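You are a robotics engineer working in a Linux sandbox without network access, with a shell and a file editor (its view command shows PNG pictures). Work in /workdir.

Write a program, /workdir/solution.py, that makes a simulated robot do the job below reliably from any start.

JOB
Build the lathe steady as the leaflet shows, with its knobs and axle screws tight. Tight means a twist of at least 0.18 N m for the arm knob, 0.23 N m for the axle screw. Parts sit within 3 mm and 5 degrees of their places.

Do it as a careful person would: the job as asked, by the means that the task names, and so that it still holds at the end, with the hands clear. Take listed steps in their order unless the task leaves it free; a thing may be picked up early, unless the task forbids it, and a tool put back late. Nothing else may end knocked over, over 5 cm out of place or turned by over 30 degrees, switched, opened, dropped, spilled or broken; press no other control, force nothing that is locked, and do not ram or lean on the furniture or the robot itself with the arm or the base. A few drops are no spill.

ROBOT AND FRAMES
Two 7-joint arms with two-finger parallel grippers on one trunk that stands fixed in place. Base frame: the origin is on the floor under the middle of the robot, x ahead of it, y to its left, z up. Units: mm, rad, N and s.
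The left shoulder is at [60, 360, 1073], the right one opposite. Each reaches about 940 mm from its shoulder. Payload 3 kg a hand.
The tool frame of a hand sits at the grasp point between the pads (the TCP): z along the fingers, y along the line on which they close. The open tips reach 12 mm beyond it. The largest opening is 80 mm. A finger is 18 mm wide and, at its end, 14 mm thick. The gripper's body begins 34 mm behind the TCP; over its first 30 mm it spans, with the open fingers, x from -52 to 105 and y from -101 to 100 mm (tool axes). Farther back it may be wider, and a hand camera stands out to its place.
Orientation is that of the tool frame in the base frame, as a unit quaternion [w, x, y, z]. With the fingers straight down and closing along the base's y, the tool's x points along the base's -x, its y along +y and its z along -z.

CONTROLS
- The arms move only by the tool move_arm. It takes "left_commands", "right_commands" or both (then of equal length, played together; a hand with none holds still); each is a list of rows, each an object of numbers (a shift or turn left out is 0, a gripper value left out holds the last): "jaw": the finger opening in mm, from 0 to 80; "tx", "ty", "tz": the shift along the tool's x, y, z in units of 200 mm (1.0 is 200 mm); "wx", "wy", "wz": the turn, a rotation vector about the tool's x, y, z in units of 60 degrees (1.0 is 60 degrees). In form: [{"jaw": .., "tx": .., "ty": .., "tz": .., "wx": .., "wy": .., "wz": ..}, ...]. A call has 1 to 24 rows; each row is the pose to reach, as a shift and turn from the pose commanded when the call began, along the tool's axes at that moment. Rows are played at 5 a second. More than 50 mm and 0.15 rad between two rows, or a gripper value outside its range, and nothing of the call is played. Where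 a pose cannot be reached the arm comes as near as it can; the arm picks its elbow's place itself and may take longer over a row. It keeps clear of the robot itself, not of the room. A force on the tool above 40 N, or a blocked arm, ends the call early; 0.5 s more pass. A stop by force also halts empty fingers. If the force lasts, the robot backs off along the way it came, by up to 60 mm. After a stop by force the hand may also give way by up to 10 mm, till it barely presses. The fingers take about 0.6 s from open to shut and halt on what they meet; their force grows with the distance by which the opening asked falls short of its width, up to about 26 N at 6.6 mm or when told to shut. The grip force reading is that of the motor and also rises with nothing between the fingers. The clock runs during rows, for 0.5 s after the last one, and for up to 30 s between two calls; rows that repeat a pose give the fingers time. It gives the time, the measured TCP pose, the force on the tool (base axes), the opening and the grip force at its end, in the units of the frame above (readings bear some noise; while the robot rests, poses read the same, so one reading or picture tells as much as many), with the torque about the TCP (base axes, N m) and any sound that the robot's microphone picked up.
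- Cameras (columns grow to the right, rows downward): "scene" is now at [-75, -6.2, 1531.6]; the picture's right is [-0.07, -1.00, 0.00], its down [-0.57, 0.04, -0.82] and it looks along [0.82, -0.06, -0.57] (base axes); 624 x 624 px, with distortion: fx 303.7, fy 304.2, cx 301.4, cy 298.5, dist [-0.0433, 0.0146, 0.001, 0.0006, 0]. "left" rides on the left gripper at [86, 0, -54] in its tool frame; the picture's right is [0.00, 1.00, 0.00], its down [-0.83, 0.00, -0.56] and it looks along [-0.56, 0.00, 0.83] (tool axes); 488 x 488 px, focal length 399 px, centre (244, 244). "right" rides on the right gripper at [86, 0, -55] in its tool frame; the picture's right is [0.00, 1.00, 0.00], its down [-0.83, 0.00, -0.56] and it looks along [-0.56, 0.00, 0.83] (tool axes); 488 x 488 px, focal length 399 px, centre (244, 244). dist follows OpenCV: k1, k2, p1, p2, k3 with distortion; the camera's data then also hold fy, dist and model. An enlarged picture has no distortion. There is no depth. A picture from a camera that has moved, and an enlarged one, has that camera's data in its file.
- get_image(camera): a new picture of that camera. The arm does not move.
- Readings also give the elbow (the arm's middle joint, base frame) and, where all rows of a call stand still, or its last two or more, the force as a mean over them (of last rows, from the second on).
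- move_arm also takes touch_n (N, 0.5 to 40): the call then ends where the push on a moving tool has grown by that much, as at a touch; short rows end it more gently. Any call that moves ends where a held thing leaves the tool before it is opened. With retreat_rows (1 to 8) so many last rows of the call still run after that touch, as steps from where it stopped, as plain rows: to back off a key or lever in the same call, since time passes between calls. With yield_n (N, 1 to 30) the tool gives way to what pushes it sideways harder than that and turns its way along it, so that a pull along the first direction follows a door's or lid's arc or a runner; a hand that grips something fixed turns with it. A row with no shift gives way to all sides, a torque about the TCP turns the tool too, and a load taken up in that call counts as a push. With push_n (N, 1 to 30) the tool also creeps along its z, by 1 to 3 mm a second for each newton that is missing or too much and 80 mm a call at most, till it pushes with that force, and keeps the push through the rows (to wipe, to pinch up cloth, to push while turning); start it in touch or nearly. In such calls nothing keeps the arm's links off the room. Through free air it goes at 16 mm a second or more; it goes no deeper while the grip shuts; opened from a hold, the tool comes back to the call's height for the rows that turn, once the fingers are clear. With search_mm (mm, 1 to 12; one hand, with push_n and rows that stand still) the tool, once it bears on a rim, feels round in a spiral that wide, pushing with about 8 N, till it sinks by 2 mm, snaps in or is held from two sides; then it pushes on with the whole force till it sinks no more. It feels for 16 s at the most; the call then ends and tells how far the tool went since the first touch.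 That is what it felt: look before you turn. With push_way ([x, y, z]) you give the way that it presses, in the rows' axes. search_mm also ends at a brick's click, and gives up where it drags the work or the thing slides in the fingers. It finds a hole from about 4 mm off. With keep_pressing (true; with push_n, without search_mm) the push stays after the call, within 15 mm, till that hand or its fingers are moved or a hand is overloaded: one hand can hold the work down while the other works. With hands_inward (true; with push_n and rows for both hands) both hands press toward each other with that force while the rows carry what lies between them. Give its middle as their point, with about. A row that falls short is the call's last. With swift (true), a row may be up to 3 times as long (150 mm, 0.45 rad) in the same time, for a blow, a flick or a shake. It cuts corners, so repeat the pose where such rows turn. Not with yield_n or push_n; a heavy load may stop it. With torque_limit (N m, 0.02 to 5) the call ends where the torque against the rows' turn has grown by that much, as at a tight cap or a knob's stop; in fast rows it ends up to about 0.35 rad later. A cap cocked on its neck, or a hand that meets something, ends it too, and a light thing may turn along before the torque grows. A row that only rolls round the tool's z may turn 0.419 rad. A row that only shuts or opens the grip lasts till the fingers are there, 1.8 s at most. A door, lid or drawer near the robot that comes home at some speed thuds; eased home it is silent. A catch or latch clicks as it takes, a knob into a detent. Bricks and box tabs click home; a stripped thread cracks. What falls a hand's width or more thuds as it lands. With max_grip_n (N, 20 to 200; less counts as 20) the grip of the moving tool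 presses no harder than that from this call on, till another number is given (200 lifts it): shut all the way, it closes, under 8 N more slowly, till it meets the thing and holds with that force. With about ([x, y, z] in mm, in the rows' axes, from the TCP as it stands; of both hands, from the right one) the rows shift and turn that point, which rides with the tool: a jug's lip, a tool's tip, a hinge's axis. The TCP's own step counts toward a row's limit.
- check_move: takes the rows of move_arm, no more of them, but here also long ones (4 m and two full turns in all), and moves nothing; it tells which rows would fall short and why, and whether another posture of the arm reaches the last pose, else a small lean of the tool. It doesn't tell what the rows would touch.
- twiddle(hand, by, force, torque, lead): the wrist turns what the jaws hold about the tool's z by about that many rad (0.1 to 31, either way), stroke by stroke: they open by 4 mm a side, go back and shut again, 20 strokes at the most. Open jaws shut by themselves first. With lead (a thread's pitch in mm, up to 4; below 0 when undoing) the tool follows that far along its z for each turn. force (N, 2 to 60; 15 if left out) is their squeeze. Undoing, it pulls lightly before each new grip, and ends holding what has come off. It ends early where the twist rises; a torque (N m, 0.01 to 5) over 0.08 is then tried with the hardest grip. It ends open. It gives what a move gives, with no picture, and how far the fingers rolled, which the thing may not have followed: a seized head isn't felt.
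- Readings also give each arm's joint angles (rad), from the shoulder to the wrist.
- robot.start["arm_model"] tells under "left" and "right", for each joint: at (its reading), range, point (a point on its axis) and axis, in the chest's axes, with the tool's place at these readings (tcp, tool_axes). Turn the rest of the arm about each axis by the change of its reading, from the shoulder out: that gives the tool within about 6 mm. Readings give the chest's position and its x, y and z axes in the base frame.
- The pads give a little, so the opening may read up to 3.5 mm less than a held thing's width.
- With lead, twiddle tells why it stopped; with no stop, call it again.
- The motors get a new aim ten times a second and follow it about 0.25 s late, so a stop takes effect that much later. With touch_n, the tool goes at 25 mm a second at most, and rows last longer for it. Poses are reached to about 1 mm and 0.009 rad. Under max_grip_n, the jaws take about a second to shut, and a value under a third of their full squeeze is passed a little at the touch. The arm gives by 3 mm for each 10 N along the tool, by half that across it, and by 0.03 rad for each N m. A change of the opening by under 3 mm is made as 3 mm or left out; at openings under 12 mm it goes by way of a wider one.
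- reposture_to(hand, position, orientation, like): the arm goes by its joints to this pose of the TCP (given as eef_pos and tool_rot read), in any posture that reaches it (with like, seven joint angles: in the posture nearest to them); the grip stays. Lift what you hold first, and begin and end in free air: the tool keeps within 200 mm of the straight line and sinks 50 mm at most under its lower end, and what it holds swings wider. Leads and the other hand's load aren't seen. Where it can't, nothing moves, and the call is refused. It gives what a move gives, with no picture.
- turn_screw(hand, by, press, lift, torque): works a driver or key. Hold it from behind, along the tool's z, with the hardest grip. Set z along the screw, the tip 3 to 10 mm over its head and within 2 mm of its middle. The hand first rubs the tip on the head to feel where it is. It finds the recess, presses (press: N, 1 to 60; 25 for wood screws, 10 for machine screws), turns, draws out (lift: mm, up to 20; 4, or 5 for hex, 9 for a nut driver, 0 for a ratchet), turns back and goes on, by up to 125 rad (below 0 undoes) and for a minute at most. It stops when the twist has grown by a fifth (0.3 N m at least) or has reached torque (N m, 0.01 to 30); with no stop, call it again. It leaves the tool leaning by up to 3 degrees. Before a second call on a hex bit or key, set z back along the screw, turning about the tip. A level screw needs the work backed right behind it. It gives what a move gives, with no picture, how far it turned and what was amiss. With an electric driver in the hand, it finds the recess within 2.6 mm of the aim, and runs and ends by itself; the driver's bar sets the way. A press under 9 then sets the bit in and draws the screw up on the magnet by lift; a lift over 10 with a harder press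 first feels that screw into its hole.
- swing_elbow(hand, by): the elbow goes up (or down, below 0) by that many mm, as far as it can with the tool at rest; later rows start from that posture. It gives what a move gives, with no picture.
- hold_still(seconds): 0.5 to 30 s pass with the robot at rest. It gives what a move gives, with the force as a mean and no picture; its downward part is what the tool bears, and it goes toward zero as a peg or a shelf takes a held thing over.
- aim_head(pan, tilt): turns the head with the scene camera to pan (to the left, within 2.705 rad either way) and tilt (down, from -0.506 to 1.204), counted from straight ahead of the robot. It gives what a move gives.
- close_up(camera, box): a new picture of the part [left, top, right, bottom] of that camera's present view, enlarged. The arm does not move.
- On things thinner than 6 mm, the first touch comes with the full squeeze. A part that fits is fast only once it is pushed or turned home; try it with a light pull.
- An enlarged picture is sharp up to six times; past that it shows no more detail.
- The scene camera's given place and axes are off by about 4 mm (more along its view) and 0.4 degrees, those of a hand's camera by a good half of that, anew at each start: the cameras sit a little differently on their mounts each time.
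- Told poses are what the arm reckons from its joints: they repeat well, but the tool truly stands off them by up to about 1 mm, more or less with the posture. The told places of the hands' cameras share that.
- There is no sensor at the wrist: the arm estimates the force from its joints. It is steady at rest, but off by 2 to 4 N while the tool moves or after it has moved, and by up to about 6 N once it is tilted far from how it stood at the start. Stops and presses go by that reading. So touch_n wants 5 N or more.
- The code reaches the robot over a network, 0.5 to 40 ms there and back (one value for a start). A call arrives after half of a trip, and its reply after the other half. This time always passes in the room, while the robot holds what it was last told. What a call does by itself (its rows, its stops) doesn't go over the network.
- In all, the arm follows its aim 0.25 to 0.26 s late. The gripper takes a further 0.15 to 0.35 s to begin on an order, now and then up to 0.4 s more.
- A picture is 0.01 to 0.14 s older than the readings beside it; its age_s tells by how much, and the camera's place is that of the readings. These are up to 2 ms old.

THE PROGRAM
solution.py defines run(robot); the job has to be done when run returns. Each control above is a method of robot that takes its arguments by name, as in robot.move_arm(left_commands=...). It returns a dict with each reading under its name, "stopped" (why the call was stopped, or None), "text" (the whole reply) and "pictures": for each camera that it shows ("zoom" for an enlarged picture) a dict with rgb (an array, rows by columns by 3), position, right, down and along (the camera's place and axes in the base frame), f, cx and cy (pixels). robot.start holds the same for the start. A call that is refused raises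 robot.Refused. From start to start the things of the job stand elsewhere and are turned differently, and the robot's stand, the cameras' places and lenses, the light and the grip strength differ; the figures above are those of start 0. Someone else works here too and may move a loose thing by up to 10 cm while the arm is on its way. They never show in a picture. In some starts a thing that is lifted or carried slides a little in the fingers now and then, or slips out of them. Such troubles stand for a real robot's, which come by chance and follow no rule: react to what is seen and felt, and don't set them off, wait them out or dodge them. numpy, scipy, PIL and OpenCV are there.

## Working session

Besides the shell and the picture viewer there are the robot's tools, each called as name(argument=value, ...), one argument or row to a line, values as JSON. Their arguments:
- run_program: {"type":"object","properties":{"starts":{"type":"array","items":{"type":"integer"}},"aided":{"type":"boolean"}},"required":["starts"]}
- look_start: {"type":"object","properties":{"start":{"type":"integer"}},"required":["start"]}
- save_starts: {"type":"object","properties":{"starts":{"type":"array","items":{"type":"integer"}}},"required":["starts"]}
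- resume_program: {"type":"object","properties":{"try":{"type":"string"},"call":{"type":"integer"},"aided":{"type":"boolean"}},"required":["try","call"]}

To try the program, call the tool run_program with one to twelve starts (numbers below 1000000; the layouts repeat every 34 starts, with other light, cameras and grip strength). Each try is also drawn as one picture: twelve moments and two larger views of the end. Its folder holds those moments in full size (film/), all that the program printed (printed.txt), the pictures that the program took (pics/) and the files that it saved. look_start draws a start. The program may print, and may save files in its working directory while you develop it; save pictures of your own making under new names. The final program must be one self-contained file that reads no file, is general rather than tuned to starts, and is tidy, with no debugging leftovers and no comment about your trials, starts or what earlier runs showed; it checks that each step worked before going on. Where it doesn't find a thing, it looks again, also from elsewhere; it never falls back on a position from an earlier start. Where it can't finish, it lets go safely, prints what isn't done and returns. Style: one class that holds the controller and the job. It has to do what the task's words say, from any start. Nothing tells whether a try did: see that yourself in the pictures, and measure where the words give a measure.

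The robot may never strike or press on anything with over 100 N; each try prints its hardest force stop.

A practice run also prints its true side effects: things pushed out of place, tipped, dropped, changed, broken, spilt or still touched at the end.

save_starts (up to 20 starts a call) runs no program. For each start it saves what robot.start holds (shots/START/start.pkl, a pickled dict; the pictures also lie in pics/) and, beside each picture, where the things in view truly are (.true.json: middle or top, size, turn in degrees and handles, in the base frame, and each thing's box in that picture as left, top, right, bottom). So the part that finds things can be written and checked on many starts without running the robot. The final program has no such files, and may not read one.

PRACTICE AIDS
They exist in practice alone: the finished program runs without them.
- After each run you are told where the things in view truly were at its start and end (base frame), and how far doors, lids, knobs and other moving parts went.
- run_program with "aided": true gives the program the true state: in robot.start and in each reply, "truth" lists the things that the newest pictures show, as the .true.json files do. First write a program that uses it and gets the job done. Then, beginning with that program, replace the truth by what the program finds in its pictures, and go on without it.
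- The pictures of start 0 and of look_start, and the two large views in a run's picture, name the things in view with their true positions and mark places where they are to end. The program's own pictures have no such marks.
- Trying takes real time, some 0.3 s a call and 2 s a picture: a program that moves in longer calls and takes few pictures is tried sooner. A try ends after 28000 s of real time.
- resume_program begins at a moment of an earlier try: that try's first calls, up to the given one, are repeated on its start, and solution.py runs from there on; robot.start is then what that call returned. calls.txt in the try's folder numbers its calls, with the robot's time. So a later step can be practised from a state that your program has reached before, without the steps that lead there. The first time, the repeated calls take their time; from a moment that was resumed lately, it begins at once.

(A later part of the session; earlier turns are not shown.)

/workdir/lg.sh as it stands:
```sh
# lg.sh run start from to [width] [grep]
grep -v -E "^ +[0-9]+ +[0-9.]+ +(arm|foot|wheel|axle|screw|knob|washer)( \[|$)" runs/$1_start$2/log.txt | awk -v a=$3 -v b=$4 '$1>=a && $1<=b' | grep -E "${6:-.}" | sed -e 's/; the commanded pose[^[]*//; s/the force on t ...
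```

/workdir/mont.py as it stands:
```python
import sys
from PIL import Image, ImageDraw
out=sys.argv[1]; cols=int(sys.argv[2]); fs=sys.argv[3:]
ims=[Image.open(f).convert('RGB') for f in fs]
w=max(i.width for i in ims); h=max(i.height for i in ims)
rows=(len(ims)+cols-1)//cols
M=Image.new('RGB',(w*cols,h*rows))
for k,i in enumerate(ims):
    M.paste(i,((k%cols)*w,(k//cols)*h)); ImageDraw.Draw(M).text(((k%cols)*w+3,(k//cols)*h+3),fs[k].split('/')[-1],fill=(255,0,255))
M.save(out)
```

```bash
cd /workdir && ./lg.sh 026 1 225 345 210; python3 mont.py pics/m.png 2 runs/026_start1/f0253_see_held.jpg runs/026_start1/f0254_*.jpg; ls runs/026_start1 | sed -n 1,200p | tr '\n' ' '
```

```text
 225 422.4 fit sight_ring d [-0.02 -0.41 0.03] r [-0.1] match 0.77/1090 of 77 77 47 51 53
 225 422.4 fit seat_in d [0.61 0.27 0. ] r [-0. 0. -0.] match 0.46/246
 225 422.4 fit see_seated d [1.33 2.11 0.08] r [-0.3] match 0.84/142 of 
 227 427.4 fit sight_ring d [0.07 0.12 0. ] r [0.] match 0.73/707 of 73 73 64 50 60
 227 427.4 fit seat_in d [0.86 1.02 0. ] r [-0. 0. 0.] match 0.45/231
 227 427.4 fit see_seated d [1.24 2.29 0.03] r [-1.3] match 0.84/145 of 
 229 434.1 fit sight_ring d [ 0.58 -0.13 -0.01] r [-0.2] match 0.79/1009 of 78 78 51 48 48
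 229 434.1 fit seat_in d [0.41 1.6 0. ] r [-0. 0. -0.] match 0.53/242
 229 434.1 fit see_seated d [0.79 0.65 0.07] r [3.6] match 0.82/144 of 
 229 434.1 >add screw
 229 434.1 <plan PLAN idx None cost 10.1 | screw [ 644.5 -335.5 765.5] tilt102.8>90 yaw-89.4 m0.69 | pick right [ 644.2 -309.6 767.2] yaw90 lean30>-89 g(72, 0)[-7.4 0. 24.9] open13 | put right [ 696.5 -257. 766
 231 440.2 seen screw [ 645.1 -335.1 765.8] tilt103.3>88 yaw-56.9 m0.80 d [1.46 0.41 0.12]
 234 445.3 lower right off [-0.06 0.14 -0.47] rot 0.6 F [-1.4, 1.5, -0.2] str 545
 235 446.6 shut 3.5
 236 448.7 <pick True 
 238 453.9 fit see_held d [ 0.85 0.03 -1.81] r [-0. -0.9 0. ] match 0.85/44 of 
 241 458.9 lower right off [ 0.11 0.65 -0.69] rot 0.3 F [1.9, -2.1, 0.6] str 578
 243 462.4 <plan PLAN idx 0 cost 5.2 | screw [ 684.9 -236.3 751.4] tilt80.2>-59 yaw-60.6 m0.69 | pick right [ 696. -255.3 763.8] yaw120 lean17>120 g(-63, 0)[ 8.5 0. 23.8] open21 | put right [ 748.9 -100.4 817.6
 246 469.0 seen screw [ 685.5 -238.1 751.4] tilt80.0>-61 yaw-80.0 m0.89 d [ 0.02 -2.15 0.06]
 249 474.1 lower right off [-0.54 -0.25 -0.31] rot 0.2 F [2.0, -2.2, 1.3] str 589
 250 475.4 shut 3.7
 251 477.6 <pick True 
 251 477.6 >mount 0
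 253 481.3 fit see_held d [ 0.63 -0.02 -0.91] r [0. 0.4 0.1] match 0.95/81 of 
 254 481.3 fit sight_ring d [-1.11 0.38 -0.02] r [0.2] match 0.87/462 of 
 254 481.3 fit seat_in d [ 0.45 0.36 -0. ] r [-0. 0. 0.] match 0.69/10
 257 485.9 * {'touch_n': 6.0} [ 748.7 -100.1 826.4] yaw149 lean62>-30 F [-3.2, 2.4, 2.3] Tz 0.15 w 3.7 row 5: TOUCH
 257 485.9 lower right off [0.23 0.21 9.71] rot 0.5 F [-3.2, 2.4, 2.3] str 606
 260 489.6 * {'touch_n': 6.0} [ 750.8 -100.9 826.6] yaw150 lean62>-30 F [-2.8, 3.4, 2.8] Tz -0.06 w 3.7 row 6: TOUCH
 260 489.6 lower right off [0.6 0.42 9.91] rot 0.2 F [-2.8, 3.4, 2.8] str 607
 263 493.5 * {'touch_n': 6.0} [746.9 -98.8 826.5] yaw149 lean62>-29 F [-2.4, 3.4, 2.8] Tz -0.06 w 3.7 row 6: TOUCH
 263 493.5 lower right off [0.16 0.51 9.81] rot 0.3 F [-2.4, 3.4, 2.8] str 605
 266 497.1 * {'touch_n': 6.0} [ 751.9 -102.4 826.7] yaw150 lean62>-30 F [-3.1, 3.8, 1.9] Tz -0.06 w 3.7 row 5: TOUCH
 266 497.1 lower right off [-0.03 -0.08 10.01] rot 0.2 F [-3.1, 3.8, 1.9] str 608
 269 500.6 * {'touch_n': 6.0} [744.7 -98.1 826.7] yaw150 lean62>-29 F [-3.1, 3.5, 2.8] Tz 0.04 w 3.7 row 5: TOUCH
 269 500.6 lower right off [-0.3 0.21 10.01] rot 0.2 F [-3.1, 3.5, 2.8] str 604
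 270 501.8 <insert False 
 273 504.8 fit see_held d [-0.07 -0.01 -0.15] r [ 0. -0.3 -0. ] match 0.95/82 of 
 274 504.8 fit sight_ring d [ 0.16 0.07 -0. ] r [-0.1] match 0.87/447 of 
 274 504.8 fit seat_in d [0. 0. 0.] r [0. 0. 0.] match 0.00/0
 277 509.6 * {'touch_n': 6.0} [ 748.6 -100.5 826.6] yaw149 lean62>-30 F [-1.4, 4.1, 1.5] Tz -0.09 w 3.7 row 5: TOUCH
 277 509.6 lower right off [ 0. -0.23 9.95] rot 0.4 F [-1.4, 4.1, 1.5] str 606
 280 513.0 * {'touch_n': 6.0} [ 750.6 -100.9 826.5] yaw150 lean63>-29 F [-2.6, 4.8, 3.7] Tz -0.11 w 3.7 row 5: TOUCH
 280 513.0 lower right off [0.27 0.37 9.85] rot 0.5 F [-2.6, 4.8, 3.7] str 607
 283 516.7 * {'touch_n': 6.0} [746.5 -99. 826.5] yaw150 lean62>-29 F [-2.7, 3.6, 2.0] Tz 0.18 w 3.7 row 5: TOUCH
 283 516.7 lower right off [-0.36 0.27 9.85] rot 0.3 F [-2.7, 3.6, 2.0] str 605
 286 520.4 * {'touch_n': 6.0} [ 752. -102. 826.5] yaw150 lean62>-30 F [-4.2, 4.1, 2.5] Tz 0.15 w 3.7 row 5: TOUCH
 286 520.4 lower right off [-0.06 0.27 9.85] rot 0.2 F [-4.2, 4.1, 2.5] str 608
 289 524.2 * {'touch_n': 6.0} [745.5 -98.4 826.4] yaw150 lean63>-30 F [-2.8, 3.2, 2.3] Tz 0.09 w 3.7 row 5: TOUCH
 289 524.2 lower right off [ 0.37 -0.13 9.75] rot 0.4 F [-2.8, 3.2, 2.3] str 604
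 290 525.3 <insert False 
 293 528.4 fit see_held d [ 0.03 -0.01 -0.04] r [ 0. -0. 0.] match 0.95/82 of 
 294 528.4 fit sight_ring d [-0.2 0.19 -0.02] r [0.1] match 0.86/466 of 
 294 528.4 fit seat_in d [0. 0. 0.] r [0. 0. 0.] match 0.00/0
 297 532.8 * {'touch_n': 6.0} [ 748. -100.4 826.6] yaw149 lean63>-30 F [-3.0, 4.9, 2.8] Tz -0.1 w 3.7 row 5: TOUCH
 297 532.8 lower right off [-0.49 -0.31 10.01] rot 0.6 F [-3.0, 4.9, 2.8] str 606
 300 536.1 * {'touch_n': 6.0} [ 750.2 -100.2 826.5] yaw150 lean62>-29 F [-3.4, 2.3, 2.3] Tz 0.2 w 3.7 row 5: TOUCH
 300 536.1 lower right off [-0.02 0.89 9.91] rot 0.2 F [-3.4, 2.3, 2.3] str 607
 303 539.7 * {'touch_n': 6.0} [746.5 -99.1 826.7] yaw149 lean62>-30 F [-2.1, 2.8, 2.9] Tz 0.15 w 3.7 row 5: TOUCH
 303 539.7 lower right off [-0.25 -0.01 10.11] rot 0.4 F [-2.1, 2.8, 2.9] str 605
 306 543.3 * {'touch_n': 6.0} [ 752.3 -101.9 826.6] yaw150 lean63>-29 F [-2.6, 4.4, 3.2] Tz -0.05 w 3.7 row 5: TOUCH
 306 543.3 lower right off [ 0.35 0.19 10.01] rot 0.6 F [-2.6, 4.4, 3.2] str 608
 309 547.1 * {'touch_n': 6.0} [745.1 -97.9 826.6] yaw150 lean62>-29 F [-3.1, 2.6, 2.1] Tz 0.16 w 3.7 row 5: TOUCH
 309 547.1 lower right off [ 0.08 0.19 10.01] rot 0.2 F [-3.1, 2.6, 2.1] str 604
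 310 548.0 <insert False 
 311 549.9 !! mount RuntimeError('the screw would not go on its seat')
 311 549.9 >regroup
 314 555.8 fit see_held d [-0.57 -0.01 -0.89] r [ 0. -1.9 0. ] match 0.94/81 of 
 317 560.8 lower right off [ 0.29 -0.18 1.61] rot 0.3 F [-0.4, -2.8, 4.6] str 586
 339 590.5 fit regroup d [1. 0.29 0. ] r [-0. 0. 0.1] match 0.81/3177
 339 590.5 stock: ring [755.9 -62.3 748.7] tilt0.0>111 yaw-89.7 key [ 865.5 -338.9 751.3] tilt2.1>-127 yaw90.3 missing {}
 339 590.5 >add screw
 339 590.5 <plan PLAN idx 0 cost 5.2 | screw [ 685.9 -237.1 751.4] tilt80.0>-60 yaw79.5 m0.85 | pick right [ 696.7 -256.3 763.9] yaw119 lean16>119 g(-63, 0)[ 8.5 0. 23.8] open21 | put right [752. -96.4 817.6] y
 341 597.2 seen screw [ 685.7 -238.4 751.4] tilt78.5>-60 yaw74.7 m0.85 d [-0.19 -1.16 0.52]
 344 602.2 lower right off [-0.25 0.03 -0.43] rot 0.2 F [1.0, -1.7, 0.0] str 588
 345 603.5 shut 3.5
calls.txt f0052_pick.jpg f0059_see_held.jpg f0067_pick.jpg f0074_see_held.jpg f0075_sight_ring.jpg f0082_see_seated.jpg f0082_sight_ring.jpg f0084_pick.jpg f0091_see_held.jpg f0092_sight_ring.jpg f0099_see_seated.jpg f0099_sight_ring.jpg f0102_pick.jpg f0109_see_held.jpg f0117_pick.jpg f0124_see_held.jpg f0125_sight_ring.jpg f0132_see_seated.jpg f0132_sight_ring.jpg f0134_see_seated.jpg f0134_sight_ring.jpg f0189_see_seated.jpg f0189_sight_ring.jpg f0191_pick.jpg f0200_see_held.jpg f0201_sight_ring.jpg f0207_see_seated.jpg f0207_sight_ring.jpg f0209_pick.jpg f0216_see_held.jpg f0217_sight_ring.jpg f0223_see_seated.jpg f0223_sight_ring.jpg f0225_see_seated.jpg f0225_sight_ring.jpg f0227_see_seated.jpg f0227_sight_ring.jpg f0229_see_seated.jpg f0229_sight_ring.jpg f0231_pick.jpg f0238_see_held.jpg f0246_pick.jpg f0253_see_held.jpg f0254_sight_ring.jpg f0273_see_held.jpg f0274_sight_ring.jpg f0293_see_held.jpg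 f0294_sight_ring.jpg f0314_see_held.jpg f0341_pick.jpg f0348_see_held.jpg f0349_sight_ring.jpg f0355_see_seated.jpg f0355_sight_ring.jpg f0357_see_seated.jpg f0357_sight_ring.jpg f0380_see_seated.jpg f0380_sight_ring.jpg f0383_fit_key.jpg f0390_see_held.jpg f0391_sight_ring.jpg f0397_sight_ring.jpg f0399_see_held.jpg f0400_sight_ring.jpg f0406_sight_ring.jpg f0408_see_held.jpg f0409_sight_ring.jpg f0415_sight_ring.jpg f0417_see_held.jpg f0418_sight_ring.jpg f0424_sight_ring.jpg f0426_see_held.jpg f0427_sight_ring.jpg f0433_sight_ring.jpg f0435_see_held.jpg f0436_sight_ring.jpg f0442_sight_ring.jpg f0445_see_held.jpg f0446_return_key.jpg f0453_see_held.jpg f0454_return_key.jpg f0461_fit_key.jpg f0463_see_seated.jpg f0463_sight_ring.jpg f0471_see_seated.jpg f0471_sight_ring.jpg film film.png log.txt pics printed.txt solution.py state0048.pkl state0082.pkl state0099.pkl state0132.pkl state0189.pkl state0207.pkl state0229.pkl state0355.pkl state0380.pkl state0406.pkl state0415.pkl state0424.pkl state0433.pkl state0442.pkl state0461.pkl 
```

View /workdir/pics/m.png

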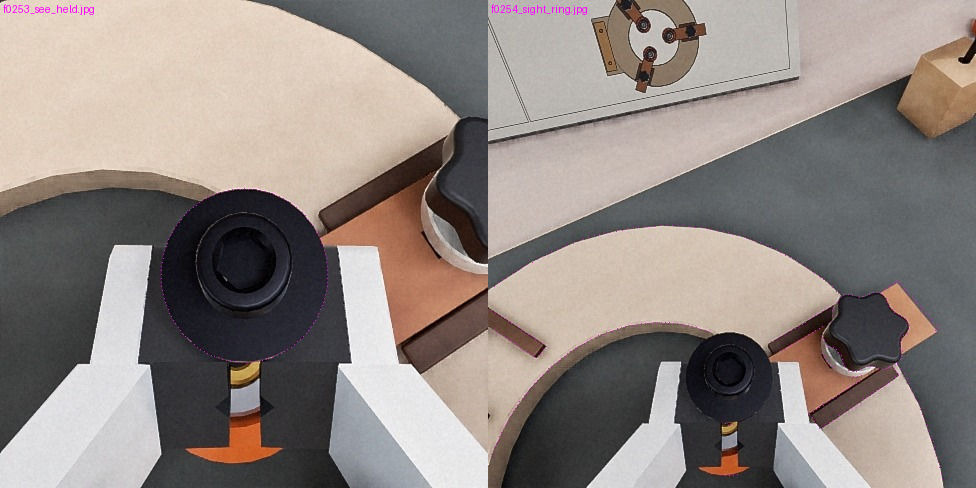

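```bash
cd /workdir && ./lg.sh 026 1 70 226 190 | grep -v "^ *1[3-8][0-9] .*stroke" | grep -v "shut" | cut -c1-190; ./lg.sh 026 1 345 382 190
```

```text
 70 139.2 lower right off [ 0.19 0.32 -0.63] rot 0.3 F [0.7, -1.2, 0.1] str 690
 72 142.6 <pick True 
 72 142.6 >mount 0
 74 145.2 fit see_held d [-0.43 0.08 -0.48] r [-0. -0.1 -0.2] match 0.96/228 of 
 75 145.2 fit sight_ring d [ 0.48 0.31 -0. ] r [0.1] match 0.82/411 of 
 75 145.2 fit seat_in d [0.01 0.04 0. ] r [-0. 0. -0.] match 0.78/302
 78 154.2 * {'touch_n': 8.0} [ 755.6 -165.4 787.2] yaw89 lean0>53 F [-0.3, -0.9, 0.8] Tz 0.11 w 27.4 row 21: TOUCH
 78 154.2 lower right off [0.03 0.54 4.34] rot 0.1 F [-0.3, -0.9, 0.8] str 639
 79 157.5 * {'push_n': 8} [ 755.9 -164.9 783.2] yaw89 lean0>-45 F [-1.5, -1.2, 7.1] Tz 0.1 w 27.4 None 
 79 157.5 <insert True 
 80 159.3 * {} [ 756.1 -164.7 783.7] yaw89 lean0>-18 F [0.0, -1.8, 3.3] Tz 0.14 w 39.7 row 1: the force on the tool passed its limit at 40 N (the readings are from after the 
 82 161.4 fit sight_ring d [0.42 0.06 0.01] r [-0.1] match 0.73/626 of 72 72 73 73 38
 82 161.4 fit seat_in d [0.01 0.33 0. ] r [-0. 0. -0.] match 0.70/470
 82 161.4 fit see_seated d [-0.01 0.65 0.07] r [-0.1] match 0.95/294 of 94 74 66
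 82 161.4 >add washer
 82 161.4 <plan PLAN idx 0 cost 3.3 | washer [601.9 87.3 748.6] tilt0.0>144 yaw-4.3 m0.94 | pick right [601.9 87.3 762.1] yaw55 lean0>-35 g(0, 0)[ 0. 0. 13.5] open42 | put right [ 755.8 -166
 84 164.8 seen washer [601.6 87. 748.6] tilt0.0>-127 yaw-5.8 m0.99 d [-0.22 -0.37 0. ]
 87 169.6 lower right off [ 0.15 -0.65 0.26] rot 0.3 F [1.2, -1.0, 1.3] str 622
 89 173.1 <pick True 
 89 173.1 >mount 0
 91 175.4 fit see_held d [-0.2 0.06 -1.43] r [ 0. -0.3 -0. ] match 0.79/103 of 
 92 175.4 fit sight_ring d [-0.02 0.21 0.01] r [0.1] match 0.82/583 of 
 92 175.4 fit seat_in d [-0. -0.05 0. ] r [-0. -0. -0.] match 0.92/223
 95 181.2 * {'touch_n': 8.0} [ 755.5 -166.8 798.8] yaw45 lean0>112 F [-0.1, -1.9, 0.3] Tz 0.18 w 24.3 row 12: TOUCH
 95 181.2 lower right off [-0.37 -0.31 8.08] rot 0.3 F [-0.1, -1.9, 0.3] str 639
 96 184.5 * {'push_n': 8} [ 755.9 -166.6 791.2] yaw45 lean0>-157 F [-2.5, -3.3, 7.0] Tz 0.2 w 24.3 None 
 96 184.5 <insert True 
 99 187.9 fit sight_ring d [0.14 0.46 0.01] r [0.] match 0.78/647 of 77 77 54 42 45
 99 187.9 fit seat_in d [ 0.02 -0.01 0. ] r [-0. -0. -0.] match 0.82/230
 99 187.9 fit see_seated d [-0.08 0.04 0.05] r [-0.2] match 0.84/97 of 
 99 187.9 >add knob
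 99 187.9 <plan PLAN idx None cost 4.5 | knob [691.8 119.4 748.6] tilt0.0>177 yaw-151.9 m0.68 | pick left [691.8 118.8 767.6] yaw-91 lean9>88 g(-9, 0)[ 0.5 0. 19. ] open44 | put left [614.3 
 102 197.0 seen knob [692. 119. 748.6] tilt0.0>47 yaw-151.9 m0.64 d [ 0.2 -0.43 0. ]
 105 201.9 lower left off [ 0.62 -0.02 0.82] rot 0.1 F [-0.1, 0.7, 1.8] str 608
 107 205.8 <pick True 
 109 207.8 fit see_held d [ 0.67 -0.02 -0.41] r [-0.1 -0.3 0.1] match 0.77/108 of 
 112 212.8 lower left off [-0.38 -0.11 -0.07] rot 0.5 F [-0.1, 1.1, 1.4] str 574
 114 216.3 <plan PLAN idx 0 cost 2.2 | knob [613.6 70. 748.7] tilt0.3>43 yaw-60.4 m0.68 | pick right [613.7 70.1 767.7] yaw59 lean0>-136 g(0, 0)[ 0. 0. 19.] open44 | put right [ 756.1 -165.8
 117 222.9 seen knob [613.8 70.2 748.6] tilt0.0>-162 yaw-60.5 m0.76 d [ 0.18 0.13 -0.03]
 120 228.0 lower right off [-0.02 -0.17 -0.03] rot 0.1 F [0.8, -2.0, 0.9] str 621
 122 231.6 <pick True 
 122 231.6 >mount 0
 124 234.0 fit see_held d [ 0.44 0.03 -1.34] r [ 0. -0.5 0. ] match 0.74/108 of 
 125 234.0 fit sight_ring d [-0.42 0.07 0.01] r [0.2] match 0.72/598 of 71 71 71 40 49
 125 234.0 fit seat_in d [0.02 0.1 0. ] r [ 0. -0. -0.] match 0.78/211
 128 239.0 lower right off [ 0.51 -0.61 -0.23] rot 0.2 F [0.9, -2.2, 1.0] str 639
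 128 239.0 <insert True 
 129 241.0 * {'push_n': 5} [ 756.9 -166.5 811. ] yaw-86 lean0>163 F [-3.4, -4.7, 5.4] Tz 0.06 w 27.2 None 
 132 244.8 fit sight_ring d [ 1.27 -0.46 -0. ] r [-0.1] match 0.72/447 of 72 72 72 71 39
 132 244.8 fit seat_in d [-0.11 -0.04 0. ] r [-0. -0. -0.] match 0.80/263
 132 244.8 fit see_seated d [-0.13 0.15 -0.21] r [3.1] match 0.88/99 of 86 88 39 35 28 22
 132 244.8 >tighten_knob 0
 134 250.6 fit sight_ring d [-0.26 -0.05 -0.03] r [0.] match 0.71/610 of 71 71 63 48 56
 134 250.6 fit seat_in d [ 0.01 0.14 -0. ] r [ 0. -0. -0.] match 0.88/238
 134 250.6 fit see_seated d [-0.13 -0.04 -0.18] r [0.3] match 0.89/99 of 89 89 32 28 33 29
 137 256.9 lower right off [-0.18 0.48 -0.56] rot 0.3 F [0.1, -1.0, -0.1] str 637
 174 327.0 * {'torque_limit': 0.18} [ 756.9 -166.6 808.6] yaw133 lean0>138 F [1.3, -1.1, -0.2] Tz 0.18 w 27.2 row 3: the torque grew by the amount asked
 185 351.2 * {'torque_limit': 0.18} [ 757.3 -166.7 807.3] yaw6 lean0>29 F [-2.7, -2.0, 1.0] Tz 0.11 w 27.4 row 13: the torque grew by the amount asked
 186 362.4 * twiddle {'by': 0.8, 'torque': 0.3, 'lead': 1.0} [ 757.5 -166.9 807.1] yaw4 lean0>29 F [0.4, -1.7, -0.9] Tz 0.17 w 42.2 the twist at the wrist rose to the torque asked for ['fing
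 189 365.4 fit sight_ring d [-0.18 0.78 0.02] r [-0.4] match 0.63/611 of 62 62 56 63 48
 189 365.4 fit seat_in d [-0.18 -1.04 -0. ] r [ 0. -0. -0.] match 0.49/232
 189 365.4 fit see_seated d [-0.21 -1.4 -0.29] r [34.8] match 0.87/97 of 30 22 34 26 85 87
 189 365.4 >add axle
 189 365.4 <plan PLAN idx 0 cost 3.9 | axle [ 666.4 -480.1 739.6] tilt0.0>-71 yaw6.1 m0.80 | pick right [ 666.4 -480.1 766.6] yaw6 lean0>108 g(0, 0)[ 0. 0. 27.] open28 | put right [ 756.2 -1
 191 369.4 seen axle [ 666.5 -479.8 739.6] tilt0.0>-46 yaw7.7 m0.86 d [0.12 0.26 0. ]
 194 374.4 lower right off [ 0.27 0.2 -0.03] rot 0.2 F [1.8, -1.6, 0.1] str 539
 196 377.9 <pick True 
 196 377.9 >mount 0
 200 382.5 fit see_held d [ 0.32 -0.02 -0.11] r [ 0. 0.5 -0. ] match 0.98/99 of 
 201 382.5 fit sight_ring d [-0.71 -1.85 0.01] r [0.7] match 0.75/717 of 74 74 66 61 55
 201 382.5 fit seat_in d [0.8 1.79 0. ] r [ 0. 0. -0.] match 0.95/116
 204 388.4 lower right off [ 0.15 -0.06 0.36] rot 0.4 F [-0.7, -1.3, 2.1] str 656
 204 388.4 <insert True 
 207 391.8 fit sight_ring d [-0.37 0.12 0.04] r [-0.1] match 0.77/943 of 76 76 49 61 54
 207 391.8 fit seat_in d [0.84 1.48 0. ] r [-0. 0. -0.] match 0.78/180
 207 391.8 fit see_seated d [0.42 0.15 0.03] r [-1.4] match 0.93/82 of 
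 207 391.8 >add wheel
 207 391.8 <plan PLAN idx 0 cost 2.9 | wheel [ 750.3 -500.6 739.2] tilt0.0>-164 yaw-3.9 m0.84 | pick right [ 750.3 -500.6 756.2] yaw11 lean0>15 g(0, 0)[ 0. 0. 17.] open54 | put right [ 755.6
 209 396.3 seen wheel [ 748.8 -500.3 739.2] tilt0.0>-161 yaw-0.8 m0.89 d [-1.46 0.3 0.01]
 212 401.3 lower right off [-0.02 -0.37 -0.34] rot 0.4 F [0.3, -1.8, 1.4] str 624
 214 405.2 <pick True 
 214 405.2 >mount 0
 216 408.2 fit see_held d [-0.85 0.02 -1.59] r [ 0. -0.4 0. ] match 0.91/190 of 
 217 408.2 fit sight_ring d [ 0.11 0.01 -0.01] r [-0.] match 0.72/719 of 71 71 66 46 55
 217 408.2 fit seat_in d [0.82 1.6 0. ] r [-0. 0. -0.] match 0.93/154
 220 416.0 lower right off [0.45 0.32 0.72] rot 0.2 F [0.0, -1.2, 1.6] str 658
 220 416.0 <insert True 
 223 419.5 fit sight_ring d [0.22 0.4 0.04] r [-0.1] match 0.75/954 of 75 75 55 50 55
 223 419.5 fit seat_in d [0.67 0.2 0. ] r [-0. 0. -0.] match 0.43/263
 223 419.5 fit see_seated d [1.35 2.21 0.09] r [0.1] match 0.83/150 of 
 225 422.4 fit sight_ring d [-0.02 -0.41 0.03] r [-0.1] match 0.77/1090 of 77 77 47 51 53
 225 422.4 fit seat_in d [0.61 0.27 0. ] r [-0. 0. -0.] match 0.46/246
 225 422.4 fit see_seated d [1.33 2.11 0.08] r [-0.3] match 0.84/142 of 
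 345 603.5 shut 3.5
 346 605.6 <pick True 
 346 605.6 >mount 0
 348 609.0 fit see_held d [ 0.55 0.02 -0.37] r [-0. 0.2 -0.1] match 0.84/81 of 
 349 609.0 fit sight_ring d [-0.51 -0.39 -0.02] r [-0.1] match 0.83/388 of 
 349 609.0 fit seat_in d [ 0.7 1.58 -0. ] r [-0. 0. 0.] match 0.91/13
 352 614.2 lower right off [ 0.25 -0.02 -0.65] rot 0.4 F [-3.4, 5.5, 0.9] str 671
 352 614.2 <insert True 
 355 617.6 fit sight_ring d [ 0.48 -0.03 -0.01] r [-0.] match 0.70/442 of 69 69 61 70 54
 355 617.6 fit seat_in d [0.64 1.23 0. ] r [-0. 0. 0.] match 0.91/146
 355 617.6 fit see_seated d [ 0.01 -0. 0.07] r [1.1] match 1.00/52 of 
 355 617.6 >start_screw 0
 357 622.8 fit sight_ring d [-0.44 -0.33 0.03] r [0.1] match 0.78/992 of 78 78 59 50 54
 357 622.8 fit seat_in d [0.73 1.35 0. ] r [-0. 0. -0.] match 0.78/253
 357 622.8 fit see_seated d [-0.18 -0.25 0.37] r [-0.4] match 0.62/65 of 
 360 629.0 lower right off [-0.02 -0.49 0.18] rot 0.6 F [0.8, -0.1, 0.3] str 654
 361 630.3 shut 8.5
 362 632.5 * {'push_n': 5} [ 756.9 -102. 821.5] yaw-88 lean0>53 F [-0.1, 4.0, 2.6] Tz 0.08 w 8.5 None 
 366 639.0 shut 8.5
 371 648.8 shut 8.5
 376 657.9 shut 8.5
 377 659.0 * {'torque_limit': 0.26} [ 755.7 -104.7 820. ] yaw121 lean0>117 F [0.0, -0.7, 0.0] Tz 0.21 w 8.5 row 3: the torque grew by the amount asked
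 380 662.3 fit sight_ring d [-0.31 -1.7 0.01] r [-0.5] match 0.80/892 of 
 380 662.3 fit seat_in d [0.8 1.27 0. ] r [-0. 0. -0.] match 0.72/254
 380 662.3 fit see_seated d [ 0.11 -0.27 0.17] r [0.8] match 0.67/65 of 
 380 662.3 >tighten_screw 0
 380 662.3 >take_key
```

```bash
cd /workdir && cat src/c_fit.py; cat lg.sh
```

```text
# ---------------------------------------------------------------- pictures

def project(shot, points):
    local = (np.asarray(points, float) - shot.frame[:3, 3]) @ shot.frame[:3, :3]
    return local[..., :2] / np.maximum(local[..., 2:], 1e-3) * shot.f + shot.centre


def unproject(shot, pixels, z):
    """Where the rays through pixels meet the level z."""
    flat = (np.asarray(pixels, float) - shot.centre) / shot.f
    rays = np.concatenate([flat, np.ones_like(flat[..., :1])], -1) @ shot.frame[:3, :3].T
    return shot.frame[:3, 3] + rays * (z - shot.frame[2, 3]) / np.minimum(rays[..., 2:], -1e-3)


def scale_at(shot, point):
    """Pixels per mm at a point."""
    return shot.f / max((point - shot.frame[:3, 3]) @ shot.frame[:3, 2], 1.0)


def sample(image, pixels):
    pixels = np.asarray(pixels, np.float32)
    return cv2.remap(image, pixels[..., 0], pixels[..., 1], cv2.INTER_LINEAR, borderMode=cv2.BORDER_REPLICATE)


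def hull(pixels):
    """Indices of the convex hull, running so that (dy, -dx) points outward."""
    return cv2.convexHull(pixels.astype(np.float32), returnPoints=False)[:, 0]


def depth_inside(polygon, pixels):
    """How far pixels lie inside a convex polygon."""
    along = np.roll(polygon, -1, 0) - polygon
    outward = along[:, ::-1] * [1, -1] / (np.hypot(*along.T)[:, None] + 1e-9)
    return ((polygon * outward).sum(1) - pixels @ outward.T).min(1)


def paint(mask, pixels, value=1):
    corners = cv2.convexHull(np.round(np.clip(pixels, -3e3, 3e3) * 16).astype(np.int32))
    cv2.fillConvexPoly(mask, corners, value, cv2.LINE_8, 4)


def trace(points, pixels, spacing):
    """Evenly spaced samples of a closed outline: points, pixels and outward normals."""
    along = np.roll(pixels, -1, 0) - pixels
    lengths = np.hypot(*along.T) + 1e-9
    ends = np.cumsum(lengths)
    steps = np.linspace(0, ends[-1], int(np.clip(ends[-1] / spacing, 8, 400)), endpoint=False) + 0.01
    edge = np.minimum(np.searchsorted(ends, steps), len(ends) - 1)
    share = (1 - (ends[edge] - steps) / lengths[edge])[:, None]
    spots = points[edge] + share * (np.roll(points, -1, 0) - points)[edge]
    return spots, pixels[edge] + share * along[edge], along[edge][:, ::-1] * [1, -1] / lengths[edge, None]


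def in_view(shot, points, border=3):
    """Which points lie inside the picture and behind none of its blinds (the fingers and what they hold)."""
    pixels = project(shot, points)
    seen = ((pixels > border) & (pixels < shot.size - 1 - border)).all(-1)
    for solid in shot.blinds:
        back = inverse(solid.frame)
        eye = apply(back, shot.frame[:3, 3])
        rays = apply(back, points) - eye + 1e-9
        near, far = np.sort([(-solid.half - eye) / rays, (solid.half - eye) / rays], 0)
        seen &= near.max(-1) > np.minimum(far.min(-1), 0.995)
    return seen


def in_sight(shot, points):
    """Which points are in view and not behind the shot's screen of heights."""
    seen = in_view(shot, points)
    if shot.screen is not None:
        rays = points[seen, None] + units(shot.frame[:3, 3] - points[seen])[:, None] * np.arange(4, 130, 5)[:, None]
        seen[seen] = (rays[..., 2] > height_at(shot.screen, rays) - 2).all(1)
    return seen


def outline(shot, layers, frame, spacing, focus=None):
    """The visible outline of a model: points (in its frame), normals (in the picture), dark inside or not."""
    eye = apply(inverse(frame), shot.frame[:3, 3])
    covers, found = [], []
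    for part in reversed(layers):
        loops = [(solid.cloud, part.dark) for solid in part.solids]
        loops += [(points, True) for points, facing in part.marks if unit(eye - points[0]) @ facing > 0.25]
        shapes = []
        for points, _ in loops:
            pixels = project(shot, apply(frame, points))
            order = hull(pixels)
            shapes.append((points[order], pixels[order]))
        bodies = [pixels for _, pixels in shapes[:len(part.solids)]]
        for index, (points, corners) in enumerate(shapes):
            spots, pixels, normals = trace(points, corners, spacing)
            seen = np.ones(len(spots), bool)
            for other in covers:
                seen &= depth_inside(other, pixels) < -2.0
            if index < len(bodies):
                for other in bodies[:index] + bodies[index + 1:]:
                    seen &= depth_inside(other, pixels) < -0.3
            found.append(np.c_[spots, normals, np.full(len(spots), loops[index][1])][seen])
        covers += bodies
    found = np.vstack(found)
    if focus is not None:
        found = found[np.hypot(*(found[:, :2] - focus[:2]).T) < focus[2]]
    found = found[in_sight(shot, apply(frame, found[:, :3]))]
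    return found[:, :3], found[:, 3:5], found[:, 5] > 0


def edge_strength(step, dark):
    """Strength of colour steps (outside minus inside); around a dark thing only a rise counts."""
    return np.where(dark, np.maximum(step.mean(-1), 0), np.sqrt((step ** 2).mean(-1)))


def find_edges(shot, pixels, normals, dark, reach):
    """Offset along each normal, and strength, of the best edge within reach."""
    stride = max(0.5, reach / 8)
    width = max(2, int(round(0.8 / stride)))
    count = int(np.ceil(reach / stride)) + 1
    offsets = np.arange(-count - width, count + width + 1) * stride
    line = pixels[:, None] + offsets[:, None] * normals[:, None]
    across = normals[:, None, ::-1] * [1, -1] * max(1.0, stride)
    profile = sum(sample(shot.image, line + k * across) for k in (-1, 0, 1)) / 3
    profile = cv2.blur(profile, (3, 1))
    strength = edge_strength(profile[:, 2 * width:] - profile[:, :-2 * width], dark[:, None])
    offsets = offsets[width:-width]
    before, here, after = strength[:, :-2], strength[:, 1:-1], strength[:, 2:]
    merit = np.sqrt(here) * ((here >= before) & (here > after)) * np.exp(-0.7 * (offsets[1:-1] / reach) ** 2)
    rows, best = np.arange(len(pixels)), merit.argmax(1)
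    a, b, c = before[rows, best], here[rows, best], after[rows, best]
    fine = np.clip(0.5 * (a - c) / np.minimum(a - 2 * b + c, -1e-6), -0.5, 0.5)
    gloom = 1 + 30 / (10 + profile.mean((1, 2)))
    return offsets[best + 1] + fine * stride, b * gloom * (merit[rows, best] > 0)


def best_shift(shot, pixels, normals, dark, reach):
    """The shift in the picture, within reach, that lays an outline best on edges."""
    stride = max(1.0, reach / 9)
    grid = np.arange(-9, 10) * stride
    shifts = np.stack(np.meshgrid(grid, grid), -1).reshape(-1, 2)
    shifts = shifts[np.hypot(*shifts.T) <= reach + 0.01]
    few = slice(None, None, max(1, len(pixels) // 150))
    spots, span = pixels[few] + shifts[:, None], normals[few] * max(1.5, stride)
    strength = edge_strength(sample(shot.image, spots + span) - sample(shot.image, spots - span), dark[few])
    merit = (strength / (strength + 20)).mean(1) * (1 - 0.1 * (np.hypot(*shifts.T) / reach) ** 2)
    return shifts[merit.argmax()]


def level_guesses(shot, layers, frame, pivot, count=4):
    """The poses, shifted on the level and turned about a pivot, that lay a model's outline best on edges."""
    points, normals, dark = outline(shot, layers, frame, 6)
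    if len(points) < 8:
        return []
    few, grid = slice(None, None, max(1, len(points) // 200)), np.arange(-24, 25, 3)
    shifts, span, guesses = np.array(list(product(grid, grid, [0]))), normals[few] * 2.5 * scale_at(shot, frame[:3, 3]), []
    for spun in (turned(frame, UP * angle, pivot) for angle in deg(np.arange(-28, 29, 2))):
        spots = project(shot, apply(spun, points[few]) + shifts[:, None])
        strength = edge_strength(sample(shot.image, spots + span) - sample(shot.image, spots - span), dark[few])
        merit = (strength / (strength + 20)).mean(1)
        guesses.append((merit.max(), shifted(spun, shifts[merit.argmax()])))
    return [guess for _, guess in sorted(guesses, key=lambda guess: -guess[0])[:count]]


def fit(shots, layers, frame, doubt, reach, middle=(0, 0, 0), slack=0.0, focus=None):
    """Lays a model on the edges of pictures, starting from a pose.

    doubt holds the standard deviations of that pose (shifts along and turns
    about the base axes), reach how far (mm) the outline may have to move, and
    slack how far (mm) each picture may be off against the others. With a focus
    (x, y, radius) only that much of the model counts.
    """
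    start, nudges = frame, np.zeros((len(shots), 2))
    prior = np.diag(np.maximum(np.r_[doubt, np.full(nudges.size, slack)], 1e-5) ** -2.0)
    result = Bag(pose=frame, match=0.0, pairs=[], seen=0)
    for stage, share in enumerate((1.0, 0.45, 0.45, 0.25, 0.12, 0.0, 0.0)):
        centre = apply(frame, middle)
        rows, misses, weights, widths, hits, result.pairs = [], [], [], [], [], []
        for index, shot in enumerate(shots):
            scale = scale_at(shot, centre)
            points, normals, dark = outline(shot, layers, frame, max(3.0, 0.8 * scale), focus)
            if len(points) < 8:
                continue
            world = apply(frame, points)
            pixels = project(shot, world) + nudges[index] * scale
            span = max(2.0, 0.35 * scale, share * reach * scale)
            if stage == 0:
                offsets = normals @ best_shift(shot, pixels, normals, dark, span)
                strength = np.full(len(points), 30.0)
            else:
                offsets, strength = find_edges(shot, pixels, normals, dark, span)
            depth = (world - shot.frame[:3, 3]) @ shot.frame[:3, 2]
            slope = np.c_[normals * shot.f, -((pixels - shot.centre) * normals).sum(1)] / depth[:, None]
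            slope = slope @ shot.frame[:3, :3].T
            own = np.kron(np.eye(len(shots))[index], normals * scale)
            noise = max(0.5, 0.12 * scale, 0.3 * span if stage else 0) * np.sqrt(max(1, len(points) / 40))
            sure = strength ** 2 / (strength ** 2 + 8 ** 2)
            rows.append(np.c_[slope, np.cross(world - centre, slope) * (stage > 0), own] / noise)
            misses.append(offsets / noise)
            weights.append(sure)
            widths.append(np.full(len(points), (0.4 if stage else 9) * span / noise))
            hits.append(sure * (np.abs(offsets) < max(1.2, 0.3 * scale)))
            result.pairs.append((shot, points, pixels + offsets[:, None] * normals, normals, sure))
        if not rows:
            return Bag(pose=start, match=0.0, pairs=[], seen=0)
        rows, misses, weights, widths, hits = map(np.concatenate, (rows, misses, weights, widths, hits))
        gone = np.r_[centre - apply(start, middle), turn_vector(frame[:3, :3] @ start[:3, :3].T), nudges.ravel()]
        step = np.zeros(len(gone))
        for _ in range(4):
            weight = weights / (1 + ((misses - rows @ step) / widths) ** 2) ** 2
            step = np.linalg.solve(rows.T @ (rows * weight[:, None]) + prior, rows.T @ (weight * misses) - prior @ gone)
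        frame, nudges = shifted(turned(frame, step[3:6], centre), step[:3]), nudges + step[6:].reshape(-1, 2)
        result.pose, result.match, result.seen = frame, float(hits.mean()), len(hits)
    return result


def pad_edges(shot, mount):
    """The borders between each white finger and its dark pad: points (tool frame), pixels, normals, weights."""
    shot, found = Bag(**{**vars(shot), "frame": mount}), []
    for side in (1, -1):
        lines = np.array([np.linspace([8.5, 9.4, -3], [8.5, 9.4, 5], 9), np.linspace([6, 8, -6.1], [-5, 8, -6.1], 9)])
        lines = (lines + [0, shot.jaw / 2, 0]) * [1, side, 1]
        pixels = project(shot, lines)
        along = pixels[:, -1] - pixels[:, 0]
        normals = np.repeat(side * along[:, ::-1] * [1, -1] / np.hypot(*along.T)[:, None], 9, 0)
        pixels, dark = pixels.reshape(-1, 2), np.ones(18, bool)
        for reach in (30, 6):
            pixels = pixels + best_shift(shot, pixels, normals, dark, reach)
        offsets, strength = find_edges(shot, pixels, normals, dark, 3)
        found.append((lines.reshape(-1, 3), pixels + offsets[:, None] * normals, normals, (strength > 25) * 1.0))
    return found


def calibrate(fits, mount):
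    """The camera's true pose on the hand, from fits of the ring at rest and from the pads in those pictures."""
    pairs = [found.pairs[0] for found in fits]
    pads = [edges for shot, *_ in pairs for edges in pad_edges(shot, mount)]

    def corrected(frame, change):
        return frame @ pose(change[:3], turn(change[3:] / 1000))

    def misses(change):
        camera, ring = corrected(mount, change[:6]), corrected(fits[0].pose, change[6:])
        sets = [(inverse(shot.tool) @ ring, points, pixels, normals, sure * np.sqrt(40 / len(sure)))
                for shot, points, pixels, normals, sure in pairs] + [(np.eye(4), *edges) for edges in pads]
        lens = Bag(frame=camera, f=pairs[0][0].f, centre=pairs[0][0].centre)
        return np.concatenate([((project(lens, apply(frame, points)) - pixels) * normals).sum(1) * weights
                               for frame, points, pixels, normals, weights in sets] + [change[:3] / 6, change[3:6] / 12])

    best = least_squares(misses, np.zeros(12), loss="cauchy", f_scale=0.7)
    return Bag(mount=corrected(mount, best.x[:6]), ring=corrected(fits[0].pose, best.x[6:]), error=np.median(np.abs(best.fun)))


# lg.sh run start from to [width] [grep]
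grep -v -E "^ +[0-9]+ +[0-9.]+ +(arm|foot|wheel|axle|screw|knob|washer)( \[|$)" runs/$1_start$2/log.txt | awk -v a=$3 -v b=$4 '$1>=a && $1<=b' | grep -E "${6:-.}" | sed -e 's/; the commanded pose[^[]*//; s/the force on the tool changed by as much as was asked/TOUCH/; s/stopped in row/row/; s/ (left hand)//; s/ (right hand)//; s/move_arm //; s/  */ /g' | cut -c1-${5:-230}
```

```bash
cd /workdir && ls runs | tail -12; for d in runs/025_* runs/026_*; do echo == $d; grep -E ">add axle|seat_in|>tighten_knob|>mount" $d/log.txt | awk '/>add axle/{f=1} f' | grep -A1 ">mount" | grep seat_in | cut -c1-100 | head -9; done; cat runs/026_start1/printed.txt | tail -30
```

```text
024_start0
024_start12
024_start14
024_start16
025_start12
025_start14
025_start15
025_start16
026_start1
026_start18
026_start3
026_start5
== runs/025_start12
 516  969.4   fit seat_in d [-0.1   0.62  0.  ] r [ 0.  0. -0.] match 0.95/133
 534  995.6   fit seat_in d [ 0.03 -0.88 -0.  ] r [0. 0. 0.] match 0.99/115
 569 1051.3   fit seat_in d [0.05 0.11 0.  ] r [ 0. -0.  0.] match 0.96/137
 585 1076.3   fit seat_in d [0.01 0.46 0.  ] r [-0.  0. -0.] match 0.91/150
 602 1106.0   fit seat_in d [ 0.   -0.55  0.  ] r [-0. -0.  0.] match 0.92/161
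 618 1134.1   fit seat_in d [0.08 0.11 0.  ] r [-0.  0.  0.] match 0.83/162
 650 1192.0   fit seat_in d [0. 0. 0.] r [0. 0. 0.] match 0.00/0
 715 1309.6   fit seat_in d [0. 0. 0.] r [0. 0. 0.] match 0.00/0
 757 1386.3   fit seat_in d [0. 0. 0.] r [0. 0. 0.] match 0.00/0
== runs/025_start14
 473  892.3   fit seat_in d [-0.43  0.67 -0.  ] r [-0. -0.  0.] match 0.96/136
 534 1007.1   fit seat_in d [-0.06 -0.34 -0.  ] r [-0.  0.  0.] match 0.96/115
 587 1093.2   fit seat_in d [ 0.33  0.14 -0.  ] r [-0. -0.  0.] match 0.95/143
 603 1119.1   fit seat_in d [-0.5   0.76 -0.  ] r [ 0. -0.  0.] match 0.90/157
 619 1168.3   fit seat_in d [ 0.23 -0.14  0.  ] r [0. 0. 0.] match 0.94/155
 654 1230.7   fit seat_in d [ 0.79 -0.04  0.  ] r [0. 0. 0.] match 0.91/165
 690 1298.9   fit seat_in d [-0.41  0.99 -0.  ] r [-0.  0. -0.] match 0.98/18
 721 1356.6   fit seat_in d [-0.07 -0.49 -0.  ] r [ 0. -0. -0.] match 0.89/10
 751 1405.2   fit seat_in d [-0.26  0.35  0.  ] r [-0.  0. -0.] match 0.99/17
== runs/025_start15
 534 1033.9   fit seat_in d [0.25 0.12 0.  ] r [ 0.  0. -0.] match 0.97/140
== runs/025_start16
 528 1017.9   fit seat_in d [-0.16  1.35 -0.  ] r [ 0.  0. -0.] match 0.95/135
 546 1045.5   fit seat_in d [-0.33  0.04 -0.  ] r [-0.  0. -0.] match 0.95/113
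 584 1103.3   fit seat_in d [ 0.55 -0.21 -0.  ] r [-0. -0.  0.] match 0.94/142
 600 1139.5   fit seat_in d [-0.14  1.01 -0.  ] r [ 0. -0.  0.] match 0.92/153
 616 1167.7   fit seat_in d [-0.15 -0.   -0.  ] r [ 0.  0. -0.] match 0.89/159
 632 1201.9   fit seat_in d [ 0.31 -0.19  0.  ] r [-0.  0.  0.] match 0.93/166
 648 1231.9   fit seat_in d [0.11 0.74 0.  ] r [-0. -0.  0.] match 0.73/33
 687 1311.1   fit seat_in d [-0.11 -0.54 -0.  ] r [ 0. -0. -0.] match 0.71/14
 720 1393.6   fit seat_in d [0. 0. 0.] r [0. 0. 0.] match 0.00/0
== runs/026_start1
 201  382.5   fit seat_in d [0.8  1.79 0.  ] r [ 0.  0. -0.] match 0.95/116
 217  408.2   fit seat_in d [0.82 1.6  0.  ] r [-0.  0. -0.] match 0.93/154
 254  481.3   fit seat_in d [ 0.45  0.36 -0.  ] r [-0.  0.  0.] match 0.69/10
 349  609.0   fit seat_in d [ 0.7   1.58 -0.  ] r [-0.  0.  0.] match 0.91/13
== runs/026_start18
 196  383.7   fit seat_in d [ 0.06  0.19 -0.  ] r [ 0.  0. -0.] match 0.92/157
 212  407.8   fit seat_in d [0.1  0.45 0.  ] r [-0.  0. -0.] match 0.86/177
 228  433.6   fit seat_in d [ 0.12 -0.16  0.  ] r [ 0. -0.  0.] match 0.78/135
== runs/026_start3
 217  413.2   fit seat_in d [0.24 0.   0.  ] r [-0. -0. -0.] match 0.98/149
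 233  435.0   fit seat_in d [ 0.31 -0.05  0.  ] r [-0. -0.  0.] match 0.94/158
 249  461.6   fit seat_in d [ 0.18 -0.82  0.  ] r [ 0.  0. -0.] match 0.71/125
== runs/026_start5
 214  402.0   fit seat_in d [0.28 1.3  0.  ] r [-0.  0. -0.] match 0.94/147
 232  431.8   fit seat_in d [0.3  1.09 0.  ] r [-0. -0.  0.] match 0.91/167
 250  462.6   fit seat_in d [ 0.01 -0.05 -0.  ] r [ 0. -0.  0.] match 0.94/10
Setback: the screw would not go on its seat
Not done: foot 1 is not mounted; arm 2 is not mounted; arm 3 is not mounted; washer 2 is not mounted; washer 3 is not mounted; knob 2 is not mounted; knob 3 is not mounted; axle 2 is not mounted; axle 3 is not mounted; wheel 2 is not mounted; wheel 3 is not mounted; screw 2 is not mounted; screw 3 is not mounted
```

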